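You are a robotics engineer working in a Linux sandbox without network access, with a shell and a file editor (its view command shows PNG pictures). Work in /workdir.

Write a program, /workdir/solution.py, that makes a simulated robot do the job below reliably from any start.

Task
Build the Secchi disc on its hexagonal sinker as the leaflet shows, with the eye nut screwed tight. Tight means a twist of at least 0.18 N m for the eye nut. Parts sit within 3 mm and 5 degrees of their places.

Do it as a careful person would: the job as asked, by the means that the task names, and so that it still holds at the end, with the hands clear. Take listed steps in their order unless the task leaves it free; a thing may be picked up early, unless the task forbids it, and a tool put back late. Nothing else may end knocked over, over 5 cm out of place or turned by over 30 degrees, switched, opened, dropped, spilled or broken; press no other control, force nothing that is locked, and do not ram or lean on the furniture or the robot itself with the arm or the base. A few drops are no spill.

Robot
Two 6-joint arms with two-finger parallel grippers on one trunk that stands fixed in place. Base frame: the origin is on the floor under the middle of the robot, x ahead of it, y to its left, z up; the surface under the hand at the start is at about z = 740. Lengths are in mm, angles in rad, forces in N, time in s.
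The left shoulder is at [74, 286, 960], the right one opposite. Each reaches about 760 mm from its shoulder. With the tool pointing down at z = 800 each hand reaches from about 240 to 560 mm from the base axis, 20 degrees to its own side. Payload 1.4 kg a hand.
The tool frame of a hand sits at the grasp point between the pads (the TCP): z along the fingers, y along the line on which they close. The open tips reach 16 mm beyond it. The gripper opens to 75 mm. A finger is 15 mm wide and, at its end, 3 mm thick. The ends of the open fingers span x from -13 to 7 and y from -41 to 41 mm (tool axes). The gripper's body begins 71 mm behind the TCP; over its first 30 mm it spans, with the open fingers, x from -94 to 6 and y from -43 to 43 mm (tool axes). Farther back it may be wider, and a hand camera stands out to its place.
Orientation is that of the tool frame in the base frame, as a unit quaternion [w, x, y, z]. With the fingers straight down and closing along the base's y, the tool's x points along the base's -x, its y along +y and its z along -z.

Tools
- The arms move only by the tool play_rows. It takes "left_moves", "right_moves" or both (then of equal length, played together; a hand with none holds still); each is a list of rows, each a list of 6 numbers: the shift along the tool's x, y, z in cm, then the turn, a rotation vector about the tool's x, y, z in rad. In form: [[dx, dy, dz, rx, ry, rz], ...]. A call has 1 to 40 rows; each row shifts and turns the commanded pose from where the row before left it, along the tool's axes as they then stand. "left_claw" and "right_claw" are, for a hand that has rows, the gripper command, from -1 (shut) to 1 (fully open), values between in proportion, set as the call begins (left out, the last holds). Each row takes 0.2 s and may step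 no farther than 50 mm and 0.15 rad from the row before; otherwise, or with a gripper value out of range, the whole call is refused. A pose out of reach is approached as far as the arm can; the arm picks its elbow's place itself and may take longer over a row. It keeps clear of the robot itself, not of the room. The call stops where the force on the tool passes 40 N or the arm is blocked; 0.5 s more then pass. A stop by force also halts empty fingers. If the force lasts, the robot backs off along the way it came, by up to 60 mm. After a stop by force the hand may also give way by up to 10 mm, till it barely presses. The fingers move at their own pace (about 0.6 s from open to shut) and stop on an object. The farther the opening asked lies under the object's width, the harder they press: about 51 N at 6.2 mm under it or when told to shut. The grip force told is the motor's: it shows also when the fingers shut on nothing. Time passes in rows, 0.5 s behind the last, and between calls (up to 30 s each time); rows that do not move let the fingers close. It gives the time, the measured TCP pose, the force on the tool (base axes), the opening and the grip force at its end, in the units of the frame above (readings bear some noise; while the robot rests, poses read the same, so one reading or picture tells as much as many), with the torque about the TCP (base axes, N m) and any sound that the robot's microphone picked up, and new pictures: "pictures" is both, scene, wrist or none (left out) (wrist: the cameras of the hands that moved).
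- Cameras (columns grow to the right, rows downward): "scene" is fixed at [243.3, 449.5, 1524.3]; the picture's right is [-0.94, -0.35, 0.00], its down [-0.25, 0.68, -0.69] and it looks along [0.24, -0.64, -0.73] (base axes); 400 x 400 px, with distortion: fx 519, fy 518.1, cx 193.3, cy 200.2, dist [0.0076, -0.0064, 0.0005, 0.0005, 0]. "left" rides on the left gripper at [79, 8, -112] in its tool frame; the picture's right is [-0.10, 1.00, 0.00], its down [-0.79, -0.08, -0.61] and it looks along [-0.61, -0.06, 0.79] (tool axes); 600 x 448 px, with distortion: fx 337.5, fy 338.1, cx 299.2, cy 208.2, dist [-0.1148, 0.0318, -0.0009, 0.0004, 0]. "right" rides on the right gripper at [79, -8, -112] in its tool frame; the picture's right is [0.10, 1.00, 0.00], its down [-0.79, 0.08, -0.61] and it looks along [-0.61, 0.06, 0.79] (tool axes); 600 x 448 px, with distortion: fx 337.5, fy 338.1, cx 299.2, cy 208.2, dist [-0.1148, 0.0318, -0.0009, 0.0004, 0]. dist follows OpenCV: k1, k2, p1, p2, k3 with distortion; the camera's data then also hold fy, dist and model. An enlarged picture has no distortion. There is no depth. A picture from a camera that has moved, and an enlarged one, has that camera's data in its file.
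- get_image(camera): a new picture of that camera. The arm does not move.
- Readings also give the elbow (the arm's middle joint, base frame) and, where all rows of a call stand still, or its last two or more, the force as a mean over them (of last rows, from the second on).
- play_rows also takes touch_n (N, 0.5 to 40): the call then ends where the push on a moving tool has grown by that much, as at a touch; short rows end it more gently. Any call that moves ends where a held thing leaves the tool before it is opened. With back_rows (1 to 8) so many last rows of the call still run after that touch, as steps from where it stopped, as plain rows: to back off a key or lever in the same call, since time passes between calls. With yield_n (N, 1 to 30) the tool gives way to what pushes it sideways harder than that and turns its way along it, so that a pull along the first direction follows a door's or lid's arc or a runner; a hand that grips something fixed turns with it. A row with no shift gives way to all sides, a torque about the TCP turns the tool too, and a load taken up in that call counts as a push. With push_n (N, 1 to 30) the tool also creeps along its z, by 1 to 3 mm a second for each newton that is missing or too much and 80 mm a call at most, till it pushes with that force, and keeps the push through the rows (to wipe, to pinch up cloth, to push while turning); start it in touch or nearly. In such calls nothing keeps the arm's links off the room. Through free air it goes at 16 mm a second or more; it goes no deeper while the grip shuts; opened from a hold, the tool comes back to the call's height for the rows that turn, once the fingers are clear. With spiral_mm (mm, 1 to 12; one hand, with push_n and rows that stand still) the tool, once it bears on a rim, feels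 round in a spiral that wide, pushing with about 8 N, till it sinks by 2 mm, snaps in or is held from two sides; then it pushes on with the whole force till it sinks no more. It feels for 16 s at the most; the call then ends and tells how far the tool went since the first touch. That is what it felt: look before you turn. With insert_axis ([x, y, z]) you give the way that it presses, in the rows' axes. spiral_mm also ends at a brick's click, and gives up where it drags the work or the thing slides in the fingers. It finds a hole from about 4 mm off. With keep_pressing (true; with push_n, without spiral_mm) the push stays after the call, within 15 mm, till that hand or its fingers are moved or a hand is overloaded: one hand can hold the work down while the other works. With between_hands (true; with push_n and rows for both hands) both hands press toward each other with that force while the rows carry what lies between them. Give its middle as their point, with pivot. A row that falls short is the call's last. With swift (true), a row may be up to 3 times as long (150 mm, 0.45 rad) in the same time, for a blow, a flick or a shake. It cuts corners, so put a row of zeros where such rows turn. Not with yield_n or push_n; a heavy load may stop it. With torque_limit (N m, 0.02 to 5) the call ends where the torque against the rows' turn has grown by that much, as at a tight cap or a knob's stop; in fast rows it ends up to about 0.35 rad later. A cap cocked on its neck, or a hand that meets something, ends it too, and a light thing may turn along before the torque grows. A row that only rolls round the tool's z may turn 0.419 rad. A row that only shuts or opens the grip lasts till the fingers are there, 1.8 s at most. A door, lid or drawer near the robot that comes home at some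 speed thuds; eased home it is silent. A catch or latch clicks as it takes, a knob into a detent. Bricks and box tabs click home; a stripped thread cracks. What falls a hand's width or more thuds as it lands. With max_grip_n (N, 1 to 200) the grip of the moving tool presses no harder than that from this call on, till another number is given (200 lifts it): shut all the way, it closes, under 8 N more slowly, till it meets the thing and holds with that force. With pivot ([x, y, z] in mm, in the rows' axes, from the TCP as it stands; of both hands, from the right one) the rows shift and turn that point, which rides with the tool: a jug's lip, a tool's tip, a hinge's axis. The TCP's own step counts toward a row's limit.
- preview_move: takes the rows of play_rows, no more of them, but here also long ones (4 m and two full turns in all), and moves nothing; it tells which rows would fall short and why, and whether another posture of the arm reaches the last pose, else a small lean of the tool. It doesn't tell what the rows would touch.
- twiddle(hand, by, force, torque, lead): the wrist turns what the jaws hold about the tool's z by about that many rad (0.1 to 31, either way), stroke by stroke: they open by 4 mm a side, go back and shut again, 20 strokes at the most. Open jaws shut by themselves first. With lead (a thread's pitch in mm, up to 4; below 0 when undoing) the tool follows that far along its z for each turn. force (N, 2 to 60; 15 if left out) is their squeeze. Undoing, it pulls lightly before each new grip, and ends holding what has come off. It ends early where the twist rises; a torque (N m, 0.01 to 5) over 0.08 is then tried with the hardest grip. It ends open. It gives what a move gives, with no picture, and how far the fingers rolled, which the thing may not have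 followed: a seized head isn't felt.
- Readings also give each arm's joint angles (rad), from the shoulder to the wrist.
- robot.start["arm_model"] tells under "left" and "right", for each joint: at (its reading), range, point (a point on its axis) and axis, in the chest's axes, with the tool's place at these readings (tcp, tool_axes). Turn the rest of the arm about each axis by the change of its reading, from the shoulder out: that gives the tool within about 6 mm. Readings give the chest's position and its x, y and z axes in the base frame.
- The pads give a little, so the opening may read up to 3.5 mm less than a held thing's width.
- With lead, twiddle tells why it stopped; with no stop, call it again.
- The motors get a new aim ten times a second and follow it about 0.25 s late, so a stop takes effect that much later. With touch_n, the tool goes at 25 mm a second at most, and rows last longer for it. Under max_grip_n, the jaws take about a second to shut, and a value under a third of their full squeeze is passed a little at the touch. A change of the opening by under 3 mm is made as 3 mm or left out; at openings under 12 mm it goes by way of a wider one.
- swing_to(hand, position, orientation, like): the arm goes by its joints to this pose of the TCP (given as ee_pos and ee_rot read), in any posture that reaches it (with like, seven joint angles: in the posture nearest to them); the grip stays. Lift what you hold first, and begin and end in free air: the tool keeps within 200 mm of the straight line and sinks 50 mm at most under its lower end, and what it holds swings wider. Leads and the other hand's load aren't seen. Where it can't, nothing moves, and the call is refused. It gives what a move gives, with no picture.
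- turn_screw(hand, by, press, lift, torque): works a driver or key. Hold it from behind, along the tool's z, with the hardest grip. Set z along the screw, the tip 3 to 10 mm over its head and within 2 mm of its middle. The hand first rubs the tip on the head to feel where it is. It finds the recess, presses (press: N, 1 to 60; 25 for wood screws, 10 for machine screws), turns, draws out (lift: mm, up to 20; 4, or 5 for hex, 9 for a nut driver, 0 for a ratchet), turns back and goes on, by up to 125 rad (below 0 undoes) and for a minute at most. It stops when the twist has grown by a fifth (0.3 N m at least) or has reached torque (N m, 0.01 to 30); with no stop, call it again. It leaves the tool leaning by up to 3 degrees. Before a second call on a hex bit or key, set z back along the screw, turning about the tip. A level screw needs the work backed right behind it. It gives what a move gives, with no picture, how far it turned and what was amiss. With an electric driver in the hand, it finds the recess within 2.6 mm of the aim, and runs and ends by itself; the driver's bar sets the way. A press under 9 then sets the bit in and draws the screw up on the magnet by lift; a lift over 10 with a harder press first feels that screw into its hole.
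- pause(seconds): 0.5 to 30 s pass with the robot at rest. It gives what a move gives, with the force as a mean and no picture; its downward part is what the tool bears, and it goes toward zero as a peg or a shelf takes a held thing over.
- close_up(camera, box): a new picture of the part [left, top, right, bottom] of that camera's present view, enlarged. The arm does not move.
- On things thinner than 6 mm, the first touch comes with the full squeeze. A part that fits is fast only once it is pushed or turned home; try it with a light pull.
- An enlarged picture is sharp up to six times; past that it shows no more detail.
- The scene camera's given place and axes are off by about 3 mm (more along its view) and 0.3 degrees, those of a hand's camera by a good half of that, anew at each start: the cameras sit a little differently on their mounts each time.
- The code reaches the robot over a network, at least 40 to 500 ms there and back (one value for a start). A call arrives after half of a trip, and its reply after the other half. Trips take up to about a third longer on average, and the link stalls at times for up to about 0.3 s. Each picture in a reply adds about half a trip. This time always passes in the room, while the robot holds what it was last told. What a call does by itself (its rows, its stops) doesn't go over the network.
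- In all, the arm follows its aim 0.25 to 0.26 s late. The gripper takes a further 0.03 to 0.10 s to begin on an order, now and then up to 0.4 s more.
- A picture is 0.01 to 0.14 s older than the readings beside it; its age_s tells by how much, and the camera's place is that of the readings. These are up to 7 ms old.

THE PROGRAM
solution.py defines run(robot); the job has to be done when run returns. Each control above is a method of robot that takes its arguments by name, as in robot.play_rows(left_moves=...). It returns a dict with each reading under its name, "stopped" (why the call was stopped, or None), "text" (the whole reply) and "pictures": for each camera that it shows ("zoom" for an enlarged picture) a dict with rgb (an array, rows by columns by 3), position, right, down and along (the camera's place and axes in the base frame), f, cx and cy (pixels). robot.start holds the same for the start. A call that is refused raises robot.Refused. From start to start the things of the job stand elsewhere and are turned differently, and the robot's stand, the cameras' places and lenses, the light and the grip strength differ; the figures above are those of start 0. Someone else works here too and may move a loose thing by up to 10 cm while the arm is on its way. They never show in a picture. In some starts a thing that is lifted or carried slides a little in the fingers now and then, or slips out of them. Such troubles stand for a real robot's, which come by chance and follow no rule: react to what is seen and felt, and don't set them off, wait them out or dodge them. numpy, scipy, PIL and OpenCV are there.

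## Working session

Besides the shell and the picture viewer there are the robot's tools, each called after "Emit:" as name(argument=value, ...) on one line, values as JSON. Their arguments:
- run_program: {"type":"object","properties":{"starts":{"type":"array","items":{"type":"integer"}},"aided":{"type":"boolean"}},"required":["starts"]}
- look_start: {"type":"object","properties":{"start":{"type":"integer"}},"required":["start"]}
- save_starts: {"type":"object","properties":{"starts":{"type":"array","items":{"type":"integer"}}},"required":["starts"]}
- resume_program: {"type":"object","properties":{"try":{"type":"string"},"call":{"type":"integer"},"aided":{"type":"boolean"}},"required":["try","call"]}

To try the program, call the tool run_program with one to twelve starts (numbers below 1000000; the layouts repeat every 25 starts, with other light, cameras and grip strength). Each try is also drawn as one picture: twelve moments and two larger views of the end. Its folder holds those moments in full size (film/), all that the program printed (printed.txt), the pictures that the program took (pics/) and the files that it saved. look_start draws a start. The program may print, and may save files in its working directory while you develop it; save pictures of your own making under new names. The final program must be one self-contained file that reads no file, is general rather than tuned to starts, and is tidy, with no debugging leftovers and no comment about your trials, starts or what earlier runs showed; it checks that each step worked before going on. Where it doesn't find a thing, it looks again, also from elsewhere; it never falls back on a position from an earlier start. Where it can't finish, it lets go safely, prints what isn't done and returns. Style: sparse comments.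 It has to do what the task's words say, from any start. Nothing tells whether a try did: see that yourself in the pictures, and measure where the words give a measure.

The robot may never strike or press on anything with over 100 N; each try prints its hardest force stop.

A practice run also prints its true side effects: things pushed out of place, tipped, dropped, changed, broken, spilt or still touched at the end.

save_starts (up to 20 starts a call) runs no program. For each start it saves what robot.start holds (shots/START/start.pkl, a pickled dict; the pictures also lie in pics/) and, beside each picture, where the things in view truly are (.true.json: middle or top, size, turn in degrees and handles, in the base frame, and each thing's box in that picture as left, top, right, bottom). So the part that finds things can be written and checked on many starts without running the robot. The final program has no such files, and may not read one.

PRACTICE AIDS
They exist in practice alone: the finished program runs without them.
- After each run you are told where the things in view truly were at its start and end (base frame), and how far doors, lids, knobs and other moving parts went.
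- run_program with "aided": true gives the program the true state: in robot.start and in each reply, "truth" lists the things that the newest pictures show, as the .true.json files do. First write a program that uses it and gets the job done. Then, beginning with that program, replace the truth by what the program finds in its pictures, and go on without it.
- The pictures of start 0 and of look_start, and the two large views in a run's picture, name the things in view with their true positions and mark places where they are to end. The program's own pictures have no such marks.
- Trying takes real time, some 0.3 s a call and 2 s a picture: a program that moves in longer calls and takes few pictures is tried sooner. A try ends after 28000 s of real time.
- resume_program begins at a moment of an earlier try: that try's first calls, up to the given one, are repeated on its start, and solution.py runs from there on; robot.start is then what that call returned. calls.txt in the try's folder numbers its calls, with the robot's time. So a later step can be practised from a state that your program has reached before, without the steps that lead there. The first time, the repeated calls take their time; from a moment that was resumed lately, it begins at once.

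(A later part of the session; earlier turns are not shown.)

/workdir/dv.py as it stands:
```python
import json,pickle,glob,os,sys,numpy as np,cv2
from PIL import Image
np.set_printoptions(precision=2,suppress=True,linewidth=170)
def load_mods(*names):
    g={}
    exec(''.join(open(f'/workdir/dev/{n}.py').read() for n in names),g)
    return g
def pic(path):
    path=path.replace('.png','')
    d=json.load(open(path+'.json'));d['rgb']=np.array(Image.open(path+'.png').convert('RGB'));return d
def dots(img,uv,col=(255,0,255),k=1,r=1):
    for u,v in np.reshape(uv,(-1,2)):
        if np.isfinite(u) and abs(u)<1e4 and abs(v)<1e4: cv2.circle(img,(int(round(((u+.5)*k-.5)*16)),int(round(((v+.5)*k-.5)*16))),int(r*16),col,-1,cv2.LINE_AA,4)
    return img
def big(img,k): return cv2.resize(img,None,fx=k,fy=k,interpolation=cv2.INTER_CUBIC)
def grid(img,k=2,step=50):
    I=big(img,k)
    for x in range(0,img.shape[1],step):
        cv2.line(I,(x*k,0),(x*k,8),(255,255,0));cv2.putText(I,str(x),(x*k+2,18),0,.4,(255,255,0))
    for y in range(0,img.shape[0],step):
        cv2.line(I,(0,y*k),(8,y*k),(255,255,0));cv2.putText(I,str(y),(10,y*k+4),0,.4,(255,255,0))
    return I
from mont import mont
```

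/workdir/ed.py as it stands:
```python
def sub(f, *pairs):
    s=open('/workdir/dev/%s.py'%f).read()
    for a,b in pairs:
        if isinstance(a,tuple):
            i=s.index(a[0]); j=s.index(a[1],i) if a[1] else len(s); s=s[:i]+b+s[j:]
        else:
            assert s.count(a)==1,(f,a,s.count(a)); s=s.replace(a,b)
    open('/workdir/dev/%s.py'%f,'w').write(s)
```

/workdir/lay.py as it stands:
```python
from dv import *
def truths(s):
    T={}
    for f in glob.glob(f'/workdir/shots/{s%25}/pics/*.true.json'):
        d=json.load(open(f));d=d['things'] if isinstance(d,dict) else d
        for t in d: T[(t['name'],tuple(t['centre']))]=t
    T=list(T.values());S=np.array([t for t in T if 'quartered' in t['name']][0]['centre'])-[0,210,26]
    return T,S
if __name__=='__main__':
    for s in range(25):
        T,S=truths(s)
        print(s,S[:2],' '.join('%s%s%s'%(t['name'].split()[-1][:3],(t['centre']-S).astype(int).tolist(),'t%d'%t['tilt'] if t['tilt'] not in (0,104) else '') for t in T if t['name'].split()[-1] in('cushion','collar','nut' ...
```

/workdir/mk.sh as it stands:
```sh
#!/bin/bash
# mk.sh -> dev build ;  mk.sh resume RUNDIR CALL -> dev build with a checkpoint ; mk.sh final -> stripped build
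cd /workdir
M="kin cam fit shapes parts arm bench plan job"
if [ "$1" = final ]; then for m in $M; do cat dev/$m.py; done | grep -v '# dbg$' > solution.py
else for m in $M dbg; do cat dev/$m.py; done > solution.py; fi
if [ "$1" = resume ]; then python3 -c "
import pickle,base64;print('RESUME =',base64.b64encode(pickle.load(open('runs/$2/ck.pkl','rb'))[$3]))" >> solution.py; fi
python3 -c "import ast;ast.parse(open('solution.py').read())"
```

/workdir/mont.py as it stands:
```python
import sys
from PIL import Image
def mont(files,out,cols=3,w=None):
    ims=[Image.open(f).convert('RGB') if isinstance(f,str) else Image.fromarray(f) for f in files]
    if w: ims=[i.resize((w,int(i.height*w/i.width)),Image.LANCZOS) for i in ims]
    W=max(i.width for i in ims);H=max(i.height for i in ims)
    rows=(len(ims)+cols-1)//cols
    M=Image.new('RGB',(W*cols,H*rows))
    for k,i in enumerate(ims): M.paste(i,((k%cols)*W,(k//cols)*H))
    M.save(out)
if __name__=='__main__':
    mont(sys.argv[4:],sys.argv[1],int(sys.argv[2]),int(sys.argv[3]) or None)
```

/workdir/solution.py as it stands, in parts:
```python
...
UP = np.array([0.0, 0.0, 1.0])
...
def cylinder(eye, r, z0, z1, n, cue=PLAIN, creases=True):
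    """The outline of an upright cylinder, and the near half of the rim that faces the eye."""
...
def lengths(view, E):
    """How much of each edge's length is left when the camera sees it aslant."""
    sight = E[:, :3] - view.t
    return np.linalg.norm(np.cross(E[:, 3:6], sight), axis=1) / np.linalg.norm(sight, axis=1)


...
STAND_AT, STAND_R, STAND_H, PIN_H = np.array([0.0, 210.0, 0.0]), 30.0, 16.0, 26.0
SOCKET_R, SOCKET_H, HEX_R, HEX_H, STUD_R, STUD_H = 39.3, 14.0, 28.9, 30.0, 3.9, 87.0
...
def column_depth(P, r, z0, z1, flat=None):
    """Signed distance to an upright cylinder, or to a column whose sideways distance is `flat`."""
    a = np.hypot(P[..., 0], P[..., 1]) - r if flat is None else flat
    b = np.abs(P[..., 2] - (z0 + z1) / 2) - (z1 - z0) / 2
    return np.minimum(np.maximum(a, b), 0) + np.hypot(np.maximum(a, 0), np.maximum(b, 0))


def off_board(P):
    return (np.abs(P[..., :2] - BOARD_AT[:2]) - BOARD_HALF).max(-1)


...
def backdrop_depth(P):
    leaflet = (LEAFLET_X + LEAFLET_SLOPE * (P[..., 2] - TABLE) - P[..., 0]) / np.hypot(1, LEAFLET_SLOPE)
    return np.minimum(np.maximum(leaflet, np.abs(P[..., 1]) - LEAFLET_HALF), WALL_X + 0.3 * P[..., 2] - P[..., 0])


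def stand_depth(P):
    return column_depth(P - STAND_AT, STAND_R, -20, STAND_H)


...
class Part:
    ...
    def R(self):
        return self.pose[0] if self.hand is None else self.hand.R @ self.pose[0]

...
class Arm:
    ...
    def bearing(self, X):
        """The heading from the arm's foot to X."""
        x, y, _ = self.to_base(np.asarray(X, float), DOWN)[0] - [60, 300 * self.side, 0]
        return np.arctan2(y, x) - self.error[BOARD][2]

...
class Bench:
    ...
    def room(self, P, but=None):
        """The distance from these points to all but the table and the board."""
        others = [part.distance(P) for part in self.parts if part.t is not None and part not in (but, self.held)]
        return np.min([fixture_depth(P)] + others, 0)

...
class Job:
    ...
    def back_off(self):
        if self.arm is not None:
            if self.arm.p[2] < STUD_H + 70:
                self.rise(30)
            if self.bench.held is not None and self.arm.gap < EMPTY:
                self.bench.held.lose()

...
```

```bash
cd /workdir && ./mk.sh && cat ht.py | head -40; export OMP_NUM_THREADS=1; (python3 fake.py $(seq 0 12) > f1.txt 2>&1 &  python3 fake.py $(seq 13 24) > f2.txt 2>&1; wait); cut -c1-200 f1.txt f2.txt
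```

```text
# offline test of the in-hand refit:  ht.py RUN...
from kp import *
import time,types
g=load_mods('kin','cam','fit','shapes','parts','arm','bench','plan','job');globals().update(g)
g.update(log=lambda *a:0,truly=lambda *a:'',keep=lambda *a:0)
out=[];S={}
for r in sys.argv[1:]:
    for k in load_run(r,g):
        if k['tag']!='held' or k['true'] is None: continue
        v=view_of(k,g);B=bench_of(k,g);part=part_of(k,B)
        arm=types.SimpleNamespace(p=k['arm'][0],R=k['arm'][1],gap=k['arm'][2])
        part.put(k['pR'],k['pt'],arm)
        t0=time.time();f=B.refit_held(v,part);dt=time.time()-t0
        c,yaw,tilt=k['true'];e=f.t-f.R[:,2]*{'eye nut':6.5,'disc':3.}.get(part.name,0)-c;et=np.degrees(np.arccos(f.R[2,2]))-tilt
        S.setdefault(part.name,[]).append((f.support,*(e@rz(heading(arm.R))),et,dt))
        if f.support<.72 or np.linalg.norm(e)>4.5 or abs(et)>4:
            print(r,k['n'],part.name,'%.2f (was %.2f)'%(f.support,k['support']),e,'%.1f'%et,'%.1fs'%dt)
            out.append(draw(dict(k,fR=f.R,ft=f.t,support=f.support),g))
for n,a in S.items(): a=np.array(a);print(n,len(a),'mean',a.mean(0),'sd',a.std(0),'min',a[:,0].min().round(2))
if out: mont(out[:9],'m.png',3)
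0 [ 492. -120.] True 12s cus:r m41 h-0.1 l0.50 g48 | cus:r m42 h-0.0 l0.50 g48 | >-165,-30 t0 | dis:r m40 h-0.0 l0.63 g42 | cus:r m40 h0.2 l0.50 g48 | col:r m40 h-0.0 l0.50 g44 | eye:r m29 h-0.8 l0.63
1 [492. -20.] True 14s cus:r m42 h-0.1 l0.50 g48 | eye:r m10 h-0.6 l0.50 g22 | >-190,44 t104 | dis:l m41 h0.1 l0.63 g42 | cus:r m41 h-0.1 l0.50 g48 | col:r m40 h0.1 l0.50 g44 | eye:r m25 h-0.1 l0.63 g
2 [492. -70.] True 10s cus:r m42 h-0.0 l0.50 g48 | cus:r m42 h-0.1 l0.50 g48 | >-40,-155 t0 | dis:l m40 h0.0 l0.75 g42 | cus:r m41 h-0.0 l0.50 g48 | col:r m40 h0.1 l0.50 g44 | eye:r m19 h-0.8 l0.75 g4
3 [492.  30.] True 13s cus:l m42 h0.0 l0.50 g48 | eye:r m12 h-0.0 l0.50 g22 | >-190,-130 t104 | dis:l m42 h-0.0 l0.50 g42 | cus:l m42 h-0.0 l0.50 g48 | col:r m39 h0.0 l0.63 g44 | eye:l m27 h0.2 l0.63 
4 [492. -20.] True 11s cus:r m41 h-0.1 l0.50 g48 | dis:l m41 h0.1 l0.63 g42 | cus:r m42 h-0.0 l0.50 g48 | col:r m37 h-1.7 l0.13 g44 | eye:r m6 h-1.1 l0.20 g22 | >-90,-304 t104 | eye:r m28 h-1.5 l0.75 
5 [542.  30.] True 12s cus:l m35 h-0.9 l0.63 g48 | cus:l m41 h0.2 l0.50 g48 | >-165,-79 t0 | dis:l m41 h-0.1 l0.63 g42 | cus:l m40 h-0.0 l0.63 g48 | col:r m33 h-1.6 l0.39 g44 | eye:r m11 h0.1 l0.63 g2
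6 [ 542. -120.] True 9s cus:r m42 h-0.0 l0.50 g48 | col:r m39 h-0.3 l0.71 g44 | >-165,-55 t0 | eye:l m12 h-0.5 l0.63 g49 | >-190,70 t18 | dis:r m36 h0.0 l0.75 g42 | cus:r m42 h-0.0 l0.50 g48 | col:r m
7 [492. -20.] True 11s cus:r m42 h0.0 l0.50 g48 | col:r m38 h0.5 l0.63 g44 | >-165,94 t0 | dis:l m41 h0.1 l0.63 g42 | cus:r m34 h-0.4 l0.84 g48 | col:r m41 h0.0 l0.50 g44 | eye:r m26 h1.1 l0.75 g49 | 
8 [ 492. -120.] True 12s cus:r m39 h0.9 l0.50 g48 | dis:r m40 h-0.0 l0.75 g42 | cus:r m37 h-0.9 l0.50 g48 | col:r m40 h0.1 l0.50 g44 | eye:r m29 h-0.6 l0.75 g49 | >-190,-205 t0 | eye:r m39 h1.0 l0.50 
9 [542.  30.] True 18s cus:r m40 h-0.0 l0.75 g48 | col:l m36 h-1.0 l0.50 g44 | >-165,95 t0 | dis:l m41 h-0.1 l0.63 g42 | cus:r m30 h-1.1 l0.48 g48 | col:l m40 h-0.0 l0.63 g44 | eye:r m31 h1.1 l0.75 g4
10 [492. -70.] True 11s cus:r m42 h0.0 l0.50 g48 | col:r m40 h0.0 l0.50 g44 | >-165,69 t0 | dis:l m40 h0.0 l0.75 g42 | cus:r m42 h-0.1 l0.50 g48 | col:r m41 h0.0 l0.50 g44 | eye:r m33 h0.5 l0.75 g49 |
11 [492.  30.] True 16s cus:l m41 h-0.1 l0.50 g48 | cus:r m41 h0.1 l0.50 g48 | >-40,-155 t0 | dis:l m42 h-0.0 l0.50 g42 | cus:r m40 h-0.0 l0.63 g48 | col:r m36 h1.4 l0.81 g44 | eye:r m12 h-0.1 l0.50 g
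12 [492.  80.] True 11s cus:r m29 h-1.4 l0.44 g48 | eye:l m12 h-0.1 l0.50 g22 | >-190,-54 t104 | dis:l m42 h0.0 l0.50 g42 | cus:l m40 h0.0 l0.75 g48 | col:l m40 h-0.0 l0.50 g44 | eye:l m30 h-0.9 l0.75
13 [ 492. -120.] True 13s cus:r m42 h0.1 l0.50 g48 | col:l m40 h-0.2 l0.50 g44 | >-165,70 t0 | dis:r m40 h-0.0 l0.75 g42 | cus:r m42 h-0.0 l0.50 g48 | col:r m40 h0.1 l0.50 g44 | eye:r m33 h-0.5 l0.75 
14 [492. -20.] True 10s cus:r m41 h0.1 l0.50 g48 | dis:l m41 h0.1 l0.63 g42 | cus:r m42 h0.0 l0.50 g48 | col:r m40 h-0.1 l0.50 g44 | eye:r m34 h0.0 l0.75 g49 | >9,-304 t11 | eye:r m38 h1.5 l0.50 g49 |
15 [492. -70.] True 13s cus:r m42 h0.0 l0.50 g48 | cus:l m42 h0.0 l0.50 g48 | >-165,-54 t0 | dis:l m40 h0.0 l0.75 g42 | cus:r m41 h-0.0 l0.50 g48 | col:r m40 h0.1 l0.50 g44 | eye:r m11 h-0.5 l0.50 g22
16 [492. -20.] True 12s cus:r m42 h-0.0 l0.50 g48 | cus:r m41 h-0.1 l0.50 g48 | >-165,94 t0 | eye:r m29 h1.6 l0.75 g49 | >-190,-130 t11 | dis:l m41 h0.1 l0.63 g42 | cus:r m41 h0.0 l0.50 g48 | col:r m4
17 [492. -70.] True 11s cus:r m40 h0.6 l0.50 g48 | dis:l m40 h0.0 l0.75 g42 | cus:r m38 h-0.8 l0.80 g48 | col:r m38 h-0.7 l0.50 g44 | eye:r m10 h0.6 l0.50 g49 | >-90,-304 t104 | eye:r m28 h-1.5 l0.75 
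18 [542. -70.] True 13s cus:r m41 h-0.1 l0.50 g48 | cus:r m40 h-0.4 l0.77 g48 | >-165,-55 t0 | col:r m40 h0.2 l0.50 g44 | >-40,-155 t0 | dis:l m36 h-0.2 l0.75 g42 | cus:r m41 h0.0 l0.50 g48 | col:r m4
19 [492.  30.] True 11s cus:r m41 h0.0 l0.63 g48 | dis:l m42 h-0.0 l0.50 g42 | cus:r m41 h0.0 l0.63 g48 | col:r m34 h-1.6 l0.29 g44 | eye:r m12 h0.1 l0.50 g22 | >-90,-305 t104 | eye:r m28 h1.5 l0.75 g
20 [542.  30.] True 10s cus:r m40 h-0.1 l0.75 g48 | dis:l m41 h-0.1 l0.63 g42 | cus:r m38 h0.5 l0.75 g48 | col:l m30 h0.4 l0.84 g44 | eye:r m12 h-0.0 l0.50 g22 | >-15,-305 t104 | eye:r m28 h1.5 l0.75 
21 [492. -70.] True 14s cus:r m42 h-0.1 l0.50 g48 | col:l m40 h-0.0 l0.50 g44 | >-165,45 t0 | eye:l m34 h-0.2 l0.75 g49 | >-190,195 t11 | dis:l m40 h0.0 l0.75 g42 | cus:r m38 h-0.8 l0.79 g48 | col:r m
22 [492.  80.] True 13s cus:l m40 h-0.5 l0.50 g48 | cus:l m42 h-0.0 l0.50 g48 | >-165,-29 t0 | dis:l m42 h0.0 l0.50 g42 | cus:l m41 h-0.0 l0.50 g48 | col:r m38 h-0.0 l0.75 g44 | eye:r m21 h1.5 l0.75 g
23 [592. -20.] True 11s cus:r m39 h-0.0 l0.75 g48 | eye:r m12 h-0.1 l0.50 g22 | >-190,-55 t104 | dis:l m33 h-0.3 l0.75 g42 | cus:r m39 h-0.1 l0.75 g48 | col:r m38 h0.0 l0.75 g44 | eye:l m32 h-0.1 l0.7
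24 [492. -20.] True 11s cus:r m42 h0.0 l0.50 g48 | eye:r m12 h-0.1 l0.50 g22 | >-190,-105 t104 | dis:l m41 h0.1 l0.63 g42 | cus:r m39 h1.0 l0.50 g48 | col:r m40 h-0.0 l0.50 g44 | eye:l m32 h0.1 l0.75 
```

```bash
cd /workdir && export OMP_NUM_THREADS=1; timeout 500 python3 ht.py 024_start132 | cut -c1-160; grep -c Trying f1.txt f2.txt
```

```text
024_start132 139 disc 0.67 (was 0.67) [0.8  0.16 0.91] 0.1 0.3s
024_start132 474 eye nut 0.50 (was 0.21) [1.53 5.07 4.75] -22.0 0.5s
cushion 11 mean [ 0.96  0.45 -0.06  0.22 -0.28  0.02] sd [0.03 0.59 0.46 0.66 0.59 0.01] min 0.87
collar 7 mean [ 0.97  0.48 -0.53  0.07  0.01  0.02] sd [0.02 0.65 0.38 0.47 0.64 0.01] min 0.93
disc 5 mean [0.8  0.91 0.76 0.49 0.24 0.07] sd [0.08 0.35 0.45 0.28 0.13 0.12] min 0.67
eye nut 11 mean [ 0.8  -0.14  0.27  0.94 -2.18  0.1 ] sd [0.11 1.92 1.14 1.41 6.34 0.17] min 0.5
f1.txt:0
f2.txt:0
```

View /workdir/m.png

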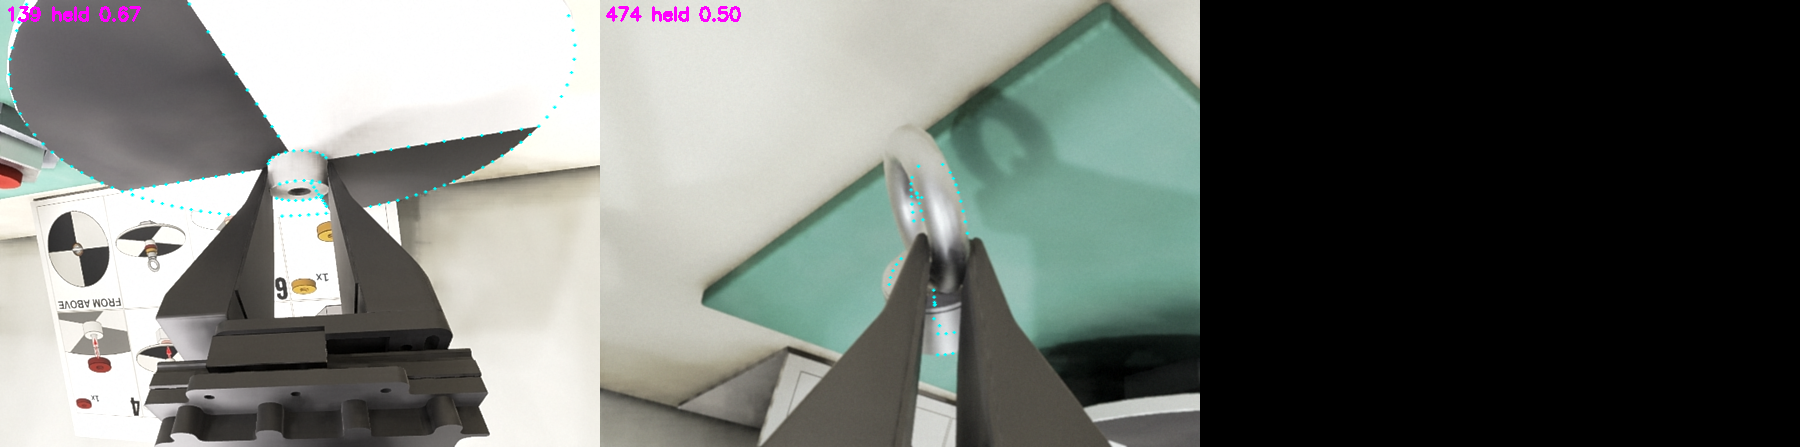

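```bash
cd /workdir && cat > t.py <<'EOF'
from ed import sub
sub('bench', ("for a in (-1.57, -0.8, 0.8, 1.57)]", "for a in (-1.5, -1.1, -0.6, 0.6, 1.1, 1.5)]"))
sub('job',
("""        self.arm = None
        self.board_found""", """        self.arm, self.setbacks = None, (Trouble, robot.Refused)
        self.board_found"""),
("def work(self, robot):", "def work(self):"),
("            except (Trouble, robot.Refused) as trouble:\n                print('Trying", "            except self.setbacks as trouble:\n                print('Trying"),
("job.work(robot)", "job.work()"),
("    except (Trouble, robot.Refused) as trouble:\n        print('The hands", "    except job.setbacks as trouble:\n        print('The hands"),
("""            except Trouble:
                self.back_off()
        if""", """            except self.setbacks:
                self.back_off()
        if"""))
EOF
python3 t.py; export OMP_NUM_THREADS=1; timeout 500 python3 ht.py 024_start132 | cut -c1-160 | head -3; ./mk.sh final; wc solution.py; awk 'length>130{print FILENAME":"FNR": "length": "$0}' dev/{kin,cam,fit,shapes,parts,arm,bench,plan,job}.py | grep -v '# dbg$'; python3 -m pyflakes solution.py 2>&1 | head
```

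```text
024_start132 139 disc 0.67 (was 0.67) [0.8  0.16 0.91] 0.1 0.3s
024_start132 474 eye nut 0.69 (was 0.21) [5.33 7.07 7.97] -35.1 0.7s
cushion 11 mean [ 0.96  0.45 -0.06  0.22 -0.28  0.02] sd [0.03 0.59 0.46 0.66 0.59 0.  ] min 0.87
 1735 11158 80703 solution.py
dev/fit.py:141: 133:         return ((uv - seen) * normal).sum(1), J, weight, max(0.6, pixels / 4) * ones, max(0.9, 0.35 * scale) * ones, lengths(view, E)
dev/shapes.py:74: 134:     return np.min([column_depth(P, 0, -20, SOCKET_H, across - 0.866 * SOCKET_R), column_depth(P, 0, 0, HEX_H, across - 0.866 * HEX_R),
dev/shapes.py:75: 134:                    column_depth(P, STUD_R, 0, STUD_H), stand_depth(P), column_depth(P - STAND_AT, 4, 0, PIN_H), backdrop_depth(P)], 0)
dev/parts.py:84: 156:         out = [cylinder(eye, self.r - 0.2, -self.foot, self.face, 90, creases=False), cylinder(eye, self.hub, self.face, self.height - self.foot - 0.2, 24)]
dev/parts.py:91: 137:         return np.minimum(column_depth(P, self.r, -self.foot, self.face), column_depth(P, self.hub, -self.foot, self.height - self.foot))
dev/bench.py:52: 132:         return np.hypot(x, y) < 3 and -3 < z < (11 if part is self.nut else 3) and part.R[2, 2] > np.cos(0.12) and abs(turn) < 0.035
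dev/bench.py:236: 132:         poses = [(rot(a * R[:, 1]) @ A, t + d * sight) for A, t in starts for a in np.arange(-0.75, 0.8, 0.125) for d in (-6, 0, 6)]
dev/plan.py:83: 136:         enough = min(26 if self.bench.held is self.bench.disc else 14, self.freedom(arm, arm.p, arm.R) - 1, self.freedom(arm, p, R) - 1)
dev/plan.py:121: 134:                     clear = min(self.clearance(p_up + h * UP, R, g, part)[0] for h, g in ((0, gap), (0, width), (10, gap), (25, gap)))
dev/plan.py:125: 154:                                      - 30 * abs(G[2, 1]) - 3 * abs(wrap(heading(R) - arm.bearing(p))) - min(2.0, 8 * np.linalg.norm(rotvec(R @ arm.R.T))))
dev/plan.py:170: 150:         space = np.minimum(self.bench.room(grid + 10 * UP) - part.size, np.abs(off_board(grid)) + (50 if part is self.bench.disc else 15 - part.size))
dev/job.py:351: 149:             stopped = arm.nudge(*wrench_pose(eye, yaw, lean), 0.6 if resists else 1.0, turn=0.08, gap=0, max_grip_n=min(force, 50), rest=2 * resists)
python3.13: No module named pyflakes
```

```bash
cd /workdir && cat > t.py <<'EOF'
from ed import sub
sub('kin', ("from collections import namedtuple\n", '''"""Builds the Secchi disc on its sinker: cushion, disc, cushion, collar, and the eye nut screwed tight.

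The hand cameras find the parts by fitting their edges, and correct the arms' poses by the edges of the work board.
"""
from collections import namedtuple
'''))
sub('fit', ("""        ones = np.ones(len(P))
        return ((uv - seen) * normal).sum(1), J, weight, max(0.6, pixels / 4) * ones, max(0.9, 0.35 * scale) * ones, lengths(view, E)
""", """        spread, fine = np.full(len(P), max(0.6, pixels / 4)), np.full(len(P), max(0.9, 0.35 * scale))
        return ((uv - seen) * normal).sum(1), J, weight, spread, fine, lengths(view, E)
"""))
sub('shapes', (("    return np.min([column_depth(P, 0, -20, SOCKET_H", "\n\n\ndef unhidden"),
"""    return np.min([column_depth(P, 0, -20, SOCKET_H, across - 0.866 * SOCKET_R),
                   column_depth(P, 0, 0, HEX_H, across - 0.866 * HEX_R), column_depth(P, STUD_R, 0, STUD_H),
                   stand_depth(P), column_depth(P - STAND_AT, 4, 0, PIN_H), backdrop_depth(P)], 0)"""))
sub('parts', ("creases=False), cylinder(eye, self.hub", "creases=False),\n               cylinder(eye, self.hub"),
("self.face), column_depth(P, self.hub", "self.face),\n                          column_depth(P, self.hub"))
sub('bench', ("""        return np.hypot(x, y) < 3 and -3 < z < (11 if part is self.nut else 3) and part.R[2, 2] > np.cos(0.12) and abs(turn) < 0.035
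""", """        level = part.R[2, 2] > np.cos(0.12)
        return np.hypot(x, y) < 3 and -3 < z < (11 if part is self.nut else 3) and level and abs(turn) < 0.035
"""),
("for A, t in starts for a in np.arange(-0.75, 0.8, 0.125) for d in (-6, 0, 6)]", "for A, t in starts\n                 for a in np.arange(-0.75, 0.8, 0.125) for d in (-6, 0, 6)]"))
sub('plan', ("""        enough = min(26 if self.bench.held is self.bench.disc else 14, self.freedom""", """        berth = 26 if self.bench.held is self.bench.disc else 14
        enough = min(berth, self.freedom"""),
("[0] for h, g in ((0, gap), (0, width)", "[0]\n                                for h, g in ((0, gap), (0, width)"),
("arm.bearing(p))) - min(2.0,", "arm.bearing(p)))\n                                     - min(2.0,"),
("""        space = np.minimum(self.bench.room(grid + 10 * UP) - part.size, np.abs(off_board(grid)) + (50 if part is self.bench.disc else 15 - part.size))
""", """        flat = np.abs(off_board(grid)) + (50 if part is self.bench.disc else 15 - part.size)
        space = np.minimum(self.bench.room(grid + 10 * UP) - part.size, flat)
"""))
sub('job', ("turn=0.08, gap=0, max_grip_n", "turn=0.08,\n                                gap=0, max_grip_n"))
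EOF
python3 t.py; ./mk.sh; export OMP_NUM_THREADS=1; python3 fake.py 1 17 | cut -c1-60; ./mk.sh final; grep -n -E "log\(|keep\(|truly|checkpoint|resume|dbg|pickle|open\(" solution.py; awk 'length>128' solution.py | wc -l; rm -rf old/dev6; cp -r dev old/dev6; cp solution.py old/final6.py; python3 - <<'EOF'
import ast,re
s=open('/workdir/solution.py').read()
t=ast.parse(s)
names=[n.name for n in ast.walk(t) if isinstance(n,(ast.FunctionDef,ast.ClassDef))]+[x.id for n in t.body if isinstance(n,ast.Assign) for tt in n.targets for x in ast.walk(tt) if isinstance(x,ast.Name)]
print([n for n in set(names) if len(re.findall(r'\b'+n+r'\b',s))<2])
EOF
```

```text
1 [492. -20.] True 12s cus:r m42 h-0.1 l0.50 g48 | eye:r m10
17 [492. -70.] True 12s cus:r m40 h0.6 l0.50 g48 | dis:l m40
596:        grey = np.log(view.smooth.mean(2) + 25)
681:        """The pose that the motors read when the hand truly stands at (p, R)."""
0
['run']
```

Emit:
run_program(starts=[200,201,202,203,204,205,206,207,208,209,210,211])

```text
start 200: the program ran to its end; ended at 732 s after 535 calls; force stops 0; side effects: none; picture: runs/028_start200/film.png
truly, at the start (base frame, mm): rubber cushion middle [433.0, -44.0, 752.0], turned -78.0 degrees; rubber cushion middle [453.0, -218.0, 752.0], turned 125.0 degrees; quartered disc middle [492.0, 90.0, 774.0], turned -90.0 degrees; brass collar middle [504.0, -369.0, 744.0], turned 47.0 degrees; eye nut middle [451.0, -282.0, 757.0], turned -130.0 degrees; hexagonal sinker middle [492.0, -120.0, 791.0], turned -90.0 degrees; green work board middle [492.0, -70.0, 757.0], turned -90.0 degrees; secchi disc leaflet middle [698.0, -117.0, 883.0], turned -91.0 degrees; clipboard middle [550.0, 700.0, 859.0], turned -90.0 degrees
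truly, at the end (base frame, mm): rubber cushion middle [492.0, -121.0, 810.0], turned 127.0 degrees; quartered disc middle [492.0, -121.0, 796.0], turned -90.0 degrees; brass collar middle [492.0, -121.0, 818.0], turned 78.0 degrees; eye nut middle [492.0, -121.0, 848.0], turned -110.0 degrees; clipboard middle [550.0, 700.0, 859.0], turned -90.0 degrees; hexagonal sinker middle [492.0, -121.0, 791.0], turned -92.0 degrees
Trying again: the eye nut slipped out
The Secchi disc is built and its eye nut is tight.

start 201: the program ran to its end; ended at 982 s after 679 calls; force stops 0; side effects: none; picture: runs/028_start201/film.png
truly, at the start (base frame, mm): rubber cushion middle [465.0, -197.0, 752.0], turned -29.0 degrees; rubber cushion middle [440.0, 65.0, 752.0], turned 110.0 degrees; quartered disc middle [492.0, 190.0, 774.0], turned -90.0 degrees; brass collar middle [396.0, -196.0, 752.0], turned 22.0 degrees; eye nut middle [484.0, -79.0, 757.0], turned -130.0 degrees; hexagonal sinker middle [492.0, -20.0, 791.0], turned -90.0 degrees; green work board middle [492.0, 30.0, 757.0], turned -90.0 degrees
truly, at the end (base frame, mm): rubber cushion middle [493.0, -20.0, 810.0], turned -9.0 degrees; quartered disc middle [493.0, -20.0, 796.0], turned -91.0 degrees; brass collar middle [493.0, -20.0, 818.0], turned 29.0 degrees; eye nut middle [492.0, -20.0, 848.0], turned -156.0 degrees
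Trying again: the collar slipped out
Trying again: the eye nut slipped out
Trying again: the eye nut is not where it was
Trying again: the left hand was stopped on its way
Trying again: the eye nut slipped out
Trying again: the hand was stopped while it turned the eye nut
The Secchi disc is built and its eye nut is tight.

start 202: the program ran to its end; ended at 805 s after 594 calls; force stops 0; side effects: none; picture: runs/028_start202/film.png
truly, at the start (base frame, mm): rubber cushion middle [515.0, -196.0, 752.0], turned 14.0 degrees; rubber cushion middle [443.0, -158.0, 752.0], turned -108.0 degrees; quartered disc middle [492.0, 140.0, 774.0], turned -90.0 degrees; brass collar middle [393.0, -316.0, 744.0], turned 111.0 degrees; eye nut middle [449.0, -308.0, 749.0], turned -120.0 degrees; hexagonal sinker middle [492.0, -70.0, 791.0], turned -90.0 degrees; green work board middle [492.0, -20.0, 757.0], turned -90.0 degrees; secchi disc leaflet middle [699.0, -116.0, 883.0], turned -92.0 degrees
truly, at the end (base frame, mm): rubber cushion middle [493.0, -70.0, 810.0], turned 25.0 degrees; quartered disc middle [492.0, -70.0, 796.0], turned -91.0 degrees; brass collar middle [492.0, -70.0, 818.0], turned 130.0 degrees; eye nut middle [492.0, -70.0, 848.0], turned -114.0 degrees
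Trying again: the fingers do not get to the eye nut
The Secchi disc is built and its eye nut is tight.

start 203: the program ran to its end; ended at 2285 s after 2480 calls; force stops 2, the hardest at 41 N; side effects: none; picture: runs/028_start203/film.png
truly, at the start (base frame, mm): rubber cushion middle [421.0, -27.0, 752.0], turned 103.0 degrees; rubber cushion middle [404.0, -102.0, 752.0], turned 47.0 degrees; quartered disc middle [492.0, 240.0, 774.0], turned -90.0 degrees; brass collar middle [554.0, -217.0, 744.0], turned -93.0 degrees; eye nut middle [481.0, -28.0, 757.0], turned 155.0 degrees; hexagonal sinker middle [492.0, 30.0, 791.0], turned -90.0 degrees; green work board middle [492.0, 80.0, 757.0], turned -90.0 degrees; secchi disc leaflet middle [703.0, 41.0, 883.0], turned -90.0 degrees
truly, at the end (base frame, mm): rubber cushion middle [517.0, 4.0, 782.0], turned 78.0 degrees; rubber cushion middle [517.0, 4.0, 810.0], turned 68.0 degrees; quartered disc middle [516.0, 5.0, 796.0], turned -85.0 degrees; brass collar middle [517.0, 4.0, 818.0], turned -146.0 degrees; eye nut middle [341.0, -63.0, 749.0], turned -126.0 degrees
Trying again: the cushion is not where it was
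Trying again: the cushion is not where it was
Trying again: there is no way to take the cushion
Trying again: the cushion is not where it was
Trying again: there is no way to take the cushion
Trying again: the fingers do not get to the cushion
Trying again: the fingers do not get to the cushion
Trying again: the cushion is not where it was
Trying again: there is no way to take the cushion
Trying again: the fingers do not get to the cushion
Trying again: the cushion is not where it was
Trying again: there is no way to take the cushion
Trying again: the cushion is not where it was
Trying again: there is no way to take the cushion
Trying again: the fingers do not get to the cushion
Trying again: there is no way to take the cushion
Trying again: the cushion is not where it was
Trying again: there is no way to take the cushion
Trying again: the cushion is not where it was
Trying again: there is no way to take the cushion
Trying again: the fingers do not get to the cushion
Trying again: the cushion is not where it was
Trying again: there is no way to take the cushion
Trying again: the fingers do not get to the cushion
Trying again: the cushion is not where it was
Trying again: there is no way to take the cushion
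Trying again: the fingers do not get to the cushion
Trying again: the fingers do not get to the eye nut
Trying again: the fingers do not get to the eye nut
Trying again: the fingers do not get to the eye nut
Trying again: the fingers do not get to the eye nut
Trying again: the fingers do not get to the eye nut
Trying again: the fingers do not get to the eye nut
Trying again: the fingers do not get to the eye nut
Trying again: the fingers do not get to the eye nut
Not done: not on the sinker: eye nut
Not done: the eye nut is not tight.

start 204: the program ran to its end; ended at 716 s after 525 calls; force stops 0; side effects: none; picture: runs/028_start204/film.png
truly, at the start (base frame, mm): rubber cushion middle [499.0, -189.0, 752.0], turned -174.0 degrees; rubber cushion middle [389.0, -170.0, 752.0], turned 71.0 degrees; quartered disc middle [492.0, 190.0, 774.0], turned -90.0 degrees; brass collar middle [524.0, -244.0, 749.0], turned 116.0 degrees; eye nut middle [408.0, -237.0, 753.0], turned 33.0 degrees; hexagonal sinker middle [492.0, -20.0, 791.0], turned -90.0 degrees; green work board middle [492.0, 30.0, 757.0], turned -90.0 degrees; secchi disc leaflet middle [698.0, 28.0, 883.0], turned -92.0 degrees
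truly, at the end (base frame, mm): rubber cushion middle [492.0, -20.0, 810.0], turned 80.0 degrees; quartered disc middle [492.0, -20.0, 796.0], turned -91.0 degrees; brass collar middle [492.0, -20.0, 818.0], turned 64.0 degrees; eye nut middle [492.0, -20.0, 848.0], turned 81.0 degrees
The Secchi disc is built and its eye nut is tight.

start 205: the program ran to its end; ended at 967 s after 775 calls; force stops 0; side effects: none; picture: runs/028_start205/film.png
truly, at the start (base frame, mm): rubber cushion middle [546.0, 111.0, 752.0], turned 1.0 degrees; rubber cushion middle [478.0, -51.0, 752.0], turned 104.0 degrees; quartered disc middle [542.0, 240.0, 774.0], turned -90.0 degrees; brass collar middle [527.0, -194.0, 749.0], turned -110.0 degrees; eye nut middle [628.0, -223.0, 749.0], turned 73.0 degrees
truly, at the end (base frame, mm): rubber cushion middle [542.0, 30.0, 810.0], turned 102.0 degrees; quartered disc middle [541.0, 30.0, 796.0], turned -90.0 degrees; brass collar middle [542.0, 30.0, 818.0], turned -8.0 degrees; eye nut middle [542.0, 30.0, 848.0], turned -102.0 degrees
The Secchi disc is built and its eye nut is tight.

start 206: the program ran to its end; ended at 811 s after 474 calls; force stops 0; side effects: none; picture: runs/028_start206/film.png
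truly, at the start (base frame, mm): rubber cushion middle [558.0, -368.0, 744.0], turned -14.0 degrees; rubber cushion middle [490.0, -37.0, 752.0], turned -122.0 degrees; quartered disc middle [542.0, 90.0, 774.0], turned -90.0 degrees; brass collar middle [433.0, -180.0, 751.0], turned 104.0 degrees; eye nut middle [554.0, -44.0, 757.0], turned -152.0 degrees; green work board middle [542.0, -70.0, 757.0], turned -90.0 degrees; hexagonal sinker middle [542.0, -120.0, 791.0], turned -90.0 degrees
truly, at the end (base frame, mm): rubber cushion middle [542.0, -121.0, 810.0], turned 22.0 degrees; quartered disc middle [542.0, -121.0, 796.0], turned -91.0 degrees; brass collar middle [542.0, -121.0, 818.0], turned 114.0 degrees; eye nut middle [542.0, -120.0, 848.0], turned 74.0 degrees
The Secchi disc is built and its eye nut is tight.

start 207: the program ran to its end; ended at 849 s after 525 calls; force stops 0; side effects: none; picture: runs/028_start207/film.png
truly, at the start (base frame, mm): rubber cushion middle [515.0, -152.0, 752.0], turned -153.0 degrees; rubber cushion middle [384.0, -173.0, 751.0], turned 89.0 degrees; quartered disc middle [492.0, 190.0, 774.0], turned -90.0 degrees; brass collar middle [493.0, 66.0, 752.0], turned -103.0 degrees; eye nut middle [411.0, -253.0, 752.0], turned -21.0 degrees; hexagonal sinker middle [492.0, -20.0, 791.0], turned -90.0 degrees; green work board middle [492.0, 30.0, 757.0], turned -90.0 degrees; secchi disc leaflet middle [690.0, 34.0, 883.0], turned -89.0 degrees
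truly, at the end (base frame, mm): rubber cushion middle [492.0, -20.0, 810.0], turned 114.0 degrees; quartered disc middle [491.0, -20.0, 796.0], turned -95.0 degrees; brass collar middle [492.0, -20.0, 818.0], turned -155.0 degrees; eye nut middle [492.0, -20.0, 848.0], turned -98.0 degrees
Trying again: the eye nut is not where it was
The Secchi disc is built and its eye nut is tight.

start 208: the program ran to its end; ended at 685 s after 505 calls; force stops 0; side effects: none; picture: runs/028_start208/film.png
truly, at the start (base frame, mm): rubber cushion middle [577.0, -356.0, 744.0], turned -155.0 degrees; rubber cushion middle [491.0, -60.0, 752.0], turned -166.0 degrees; quartered disc middle [492.0, 90.0, 774.0], turned -90.0 degrees; brass collar middle [514.0, -328.0, 752.0], turned -38.0 degrees; eye nut middle [424.0, -340.0, 752.0], turned -127.0 degrees; hexagonal sinker middle [492.0, -120.0, 791.0], turned -90.0 degrees; green work board middle [492.0, -70.0, 757.0], turned -90.0 degrees; secchi disc leaflet middle [700.0, -152.0, 883.0], turned -89.0 degrees; clipboard middle [550.0, 700.0, 859.0], turned -90.0 degrees
truly, at the end (base frame, mm): rubber cushion middle [491.0, -120.0, 810.0], turned -149.0 degrees; rubber cushion middle [491.0, -120.0, 782.0], turned 134.0 degrees; quartered disc middle [491.0, -120.0, 796.0], turned -90.0 degrees; brass collar middle [491.0, -120.0, 818.0], turned -16.0 degrees; eye nut middle [491.0, -120.0, 848.0], turned -113.0 degrees; clipboard middle [550.0, 700.0, 859.0], turned -90.0 degrees; hexagonal sinker middle [491.0, -120.0, 791.0], turned -92.0 degrees
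The Secchi disc is built and its eye nut is tight.

start 209: the program ran to its end; ended at 1076 s after 582 calls; force stops 0; side effects: none; picture: runs/028_start209/film.png
truly, at the start (base frame, mm): rubber cushion middle [601.0, -193.0, 750.0], turned -132.0 degrees; rubber cushion middle [482.0, -38.0, 752.0], turned 91.0 degrees; quartered disc middle [542.0, 240.0, 774.0], turned -90.0 degrees; brass collar middle [536.0, 114.0, 752.0], turned -2.0 degrees; eye nut middle [454.0, -85.0, 757.0], turned 1.0 degrees; hexagonal sinker middle [542.0, 30.0, 791.0], turned -90.0 degrees; green work board middle [542.0, 80.0, 757.0], turned -90.0 degrees
truly, at the end (base frame, mm): rubber cushion middle [601.0, -193.0, 750.0], turned -132.0 degrees; rubber cushion middle [482.0, -38.0, 752.0], turned 91.0 degrees; quartered disc middle [542.0, 240.0, 774.0], turned -90.0 degrees; brass collar middle [536.0, 114.0, 752.0], turned -2.0 degrees; eye nut middle [454.0, -85.0, 757.0], turned 1.0 degrees
Trying again: the cushion is not where it was
Trying again: the cushion is not where it was
Trying again: the cushion is not where it was
Trying again: the cushion is not where it was
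Trying again: the cushion is not where it was
Trying again: the cushion is not where it was
Trying again: the cushion is not where it was
Trying again: the cushion is not where it was
Trying again: the cushion is not where it was
Trying again: the cushion is not where it was
Trying again: the cushion is not where it was
Trying again: the cushion is not where it was
Trying again: the cushion is not where it was
Trying again: the cushion is not where it was
Trying again: the cushion is not where it was
Trying again: the cushion is not where it was
Trying again: the cushion is not where it was
Trying again: the cushion is not where it was
Trying again: the cushion is not where it was
Trying again: the cushion is not where it was
Trying again: the cushion is not where it was
Trying again: the cushion is not where it was
Trying again: the cushion is not where it was
Trying again: the cushion is not where it was
Trying again: the cushion is not where it was
Trying again: the cushion is not where it was
Trying again: the cushion is not where it was
Trying again: the cushion is not where it was
Trying again: the cushion is not where it was
Trying again: the cushion is not where it was
Trying again: the cushion is not where it was
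Trying again: the cushion is not where it was
Trying again: the cushion is not where it was
Trying again: the cushion is not where it was
Trying again: the cushion is not where it was
Trying again: the cushion is not where it was
Trying again: the cushion is not where it was
Trying again: the cushion is not where it was
Trying again: the cushion is not where it was
Trying again: the cushion is not where it was
Not done: not on the sinker: disc, cushion, cushion, collar, eye nut
Not done: the eye nut is not tight.

start 210: the program ran to its end; ended at 817 s after 637 calls; force stops 0; side effects: none; picture: runs/028_start210/film.png
truly, at the start (base frame, mm): rubber cushion middle [431.0, -167.0, 752.0], turned 17.0 degrees; rubber cushion middle [508.0, -270.0, 752.0], turned 5.0 degrees; quartered disc middle [492.0, 140.0, 774.0], turned -90.0 degrees; brass collar middle [431.0, 1.0, 752.0], turned -27.0 degrees; eye nut middle [413.0, -318.0, 749.0], turned -66.0 degrees; hexagonal sinker middle [492.0, -70.0, 791.0], turned -90.0 degrees; green work board middle [492.0, -20.0, 757.0], turned -90.0 degrees; secchi disc leaflet middle [697.0, -119.0, 883.0], turned -90.0 degrees
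truly, at the end (base frame, mm): rubber cushion middle [492.0, -70.0, 810.0], turned 24.0 degrees; quartered disc middle [492.0, -70.0, 796.0], turned -92.0 degrees; brass collar middle [492.0, -70.0, 818.0], turned -63.0 degrees; eye nut middle [492.0, -70.0, 848.0], turned -105.0 degrees
Trying again: the eye nut slipped out
The Secchi disc is built and its eye nut is tight.

start 211: the program ran to its end; ended at 953 s after 663 calls; force stops 0; side effects: none; picture: runs/028_start211/film.png
truly, at the start (base frame, mm): rubber cushion middle [487.0, -92.0, 752.0], turned -90.0 degrees; rubber cushion middle [421.0, -64.0, 752.0], turned -56.0 degrees; quartered disc middle [492.0, 240.0, 774.0], turned -90.0 degrees; brass collar middle [497.0, -198.0, 749.0], turned 28.0 degrees; eye nut middle [581.0, -206.0, 749.0], turned 107.0 degrees; hexagonal sinker middle [492.0, 30.0, 791.0], turned -90.0 degrees; green work board middle [492.0, 80.0, 757.0], turned -90.0 degrees; secchi disc leaflet middle [693.0, -55.0, 883.0], turned -88.0 degrees
truly, at the end (base frame, mm): rubber cushion middle [491.0, 30.0, 810.0], turned -83.0 degrees; quartered disc middle [491.0, 30.0, 796.0], turned -90.0 degrees; brass collar middle [491.0, 30.0, 818.0], turned -18.0 degrees; eye nut middle [492.0, 30.0, 848.0], turned -84.0 degrees
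The Secchi disc is built and its eye nut is tight.
```

```bash
cd /workdir
ls runs/028_start209 runs/028_start209/pics | head -60; ls runs/028_start209/pics | wc -l; head -40 runs/028_start209/calls.txt | tr '\n' ';'
```

```text
runs/028_start209:
calls.txt
film
film.png
pics
printed.txt
solution.py

runs/028_start209/pics:
000_left.json
000_left.png
000_right.json
000_right.png
000_scene.json
000_scene.png
005_left.json
005_left.png
006_left.json
006_left.png
008_zoom.json
008_zoom.png
009_zoom.json
009_zoom.png
011_left.json
011_left.png
012_zoom.json
012_zoom.png
014_zoom.json
014_zoom.png
018_right.json
018_right.png
019_right.json
019_right.png
022_right.json
022_right.png
026_right.json
026_right.png
027_zoom.json
027_zoom.png
030_right.json
030_right.png
031_zoom.json
031_zoom.png
038_right.json
038_right.png
039_zoom.json
039_zoom.png
043_right.json
043_right.png
044_zoom.json
044_zoom.png
047_right.json
047_right.png
048_zoom.json
048_zoom.png
055_right.json
055_right.png
056_zoom.json
056_zoom.png
060_right.json
502
1 4.5 s play_rows;2 5.8 s play_rows;3 10.0 s play_rows;4 10.2 s get_image;5 13.1 s get_image;6 13.6 s close_up;7 14.1 s close_up;8 17.6 s play_rows;9 17.9 s get_image;10 18.6 s close_up;11 19.0 s close_up;12 23.4 s play_rows;13 27.6 s play_rows;14 27.8 s get_image;15 30.4 s get_image;16 33.8 s play_rows;17 34.0 s get_image;18 36.6 s play_rows;19 41.4 s play_rows;20 41.7 s get_image;21 42.1 s close_up;22 44.8 s play_rows;23 45.7 s play_rows;24 46.0 s get_image;25 46.4 s close_up;26 48.7 s play_rows;27 49.8 s play_rows;28 51.2 s play_rows;29 57.6 s play_rows;30 57.8 s get_image;31 58.3 s close_up;32 60.8 s play_rows;33 67.1 s play_rows;34 67.4 s get_image;35 67.9 s close_up;36 70.6 s play_rows;37 71.6 s play_rows;38 71.8 s get_image;39 72.2 s close_up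;40 74.6 s play_rows;
```

View /workdir/runs/028_start209/film.png

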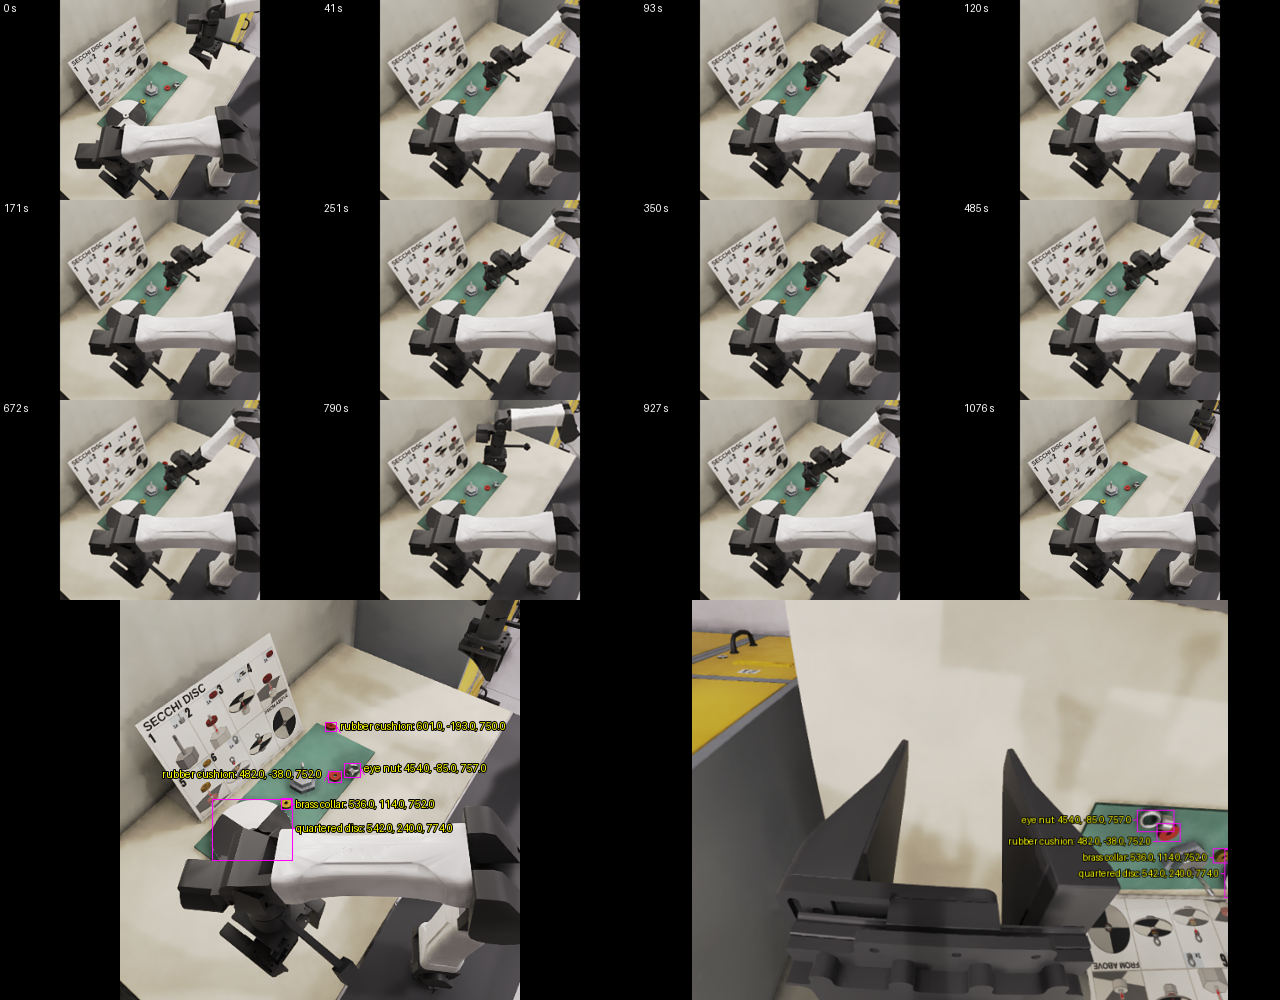

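```bash
cd /workdir && P=runs/028_start209/pics; python3 mont.py m.png 3 500 $P/026_right.png $P/027_zoom.png $P/030_right.png $P/031_zoom.png $P/039_zoom.png $P/048_zoom.png; cat kp.py | head -50
```

```text
# helpers for keep.pkl
from dv import *
def load_run(r,g):
    K=pickle.load(open(f'/workdir/runs/{r}/keep.pkl','rb'))
    F=sorted(glob.glob(f'/workdir/runs/{r}/pics/*.png'),key=lambda f:(int(os.path.basename(f).split('_')[0]),f))
    for k in K: k['file']=F[min(k['pic']-1,len(F)-1)]
    return K
def view_of(k,g):
    v=g['View'](pic(k['file']));v.R,v.t=k['R'],k['t'];v.hidden=cv2.imdecode(np.frombuffer(k['hidden'],np.uint8),0);return v
def bench_of(k,g):
    B=g['Bench']();parts,stack=k['bench']
    for p,(pose,hand,Rt,steady) in zip(B.parts,parts):
        p.put(*Rt) if Rt else p.lose()
        p.steady=steady
    B.stack=[B.parts[i] for i in stack];return B
def part_of(k,B): return {'cushion':B.cushions[0],'collar':B.collar,'disc':B.disc,'eye nut':B.nut}[k['name']]
def draw(k,g,model=True):
    v=view_of(k,g);B=bench_of(k,g);I=v.rgb.copy()
    sh=B.landmarks if k['tag']=='cal' else part_of(k,B).edges
    E=g['moved'](sh((v.t-k['ft'])@k['fR']),k['fR'],k['ft']);E=E[v.sees(E[:,:3])]
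    if model: dots(I,v.project(E[:,:3]),(0,255,255),r=1)
    cv2.putText(I,'%d %s %.2f'%(k['n'],k['tag'],k['support']),(5,20),0,.6,(255,0,255),2);return I
if __name__=='__main__':
    g=load_mods('kin','cam','fit','shapes','parts','arm','bench');K=load_run(sys.argv[1],g)
    ns=[int(a) for a in sys.argv[2:]]
    mont([draw(k,g) for k in K if k['n'] in ns],'m.png',3)
```

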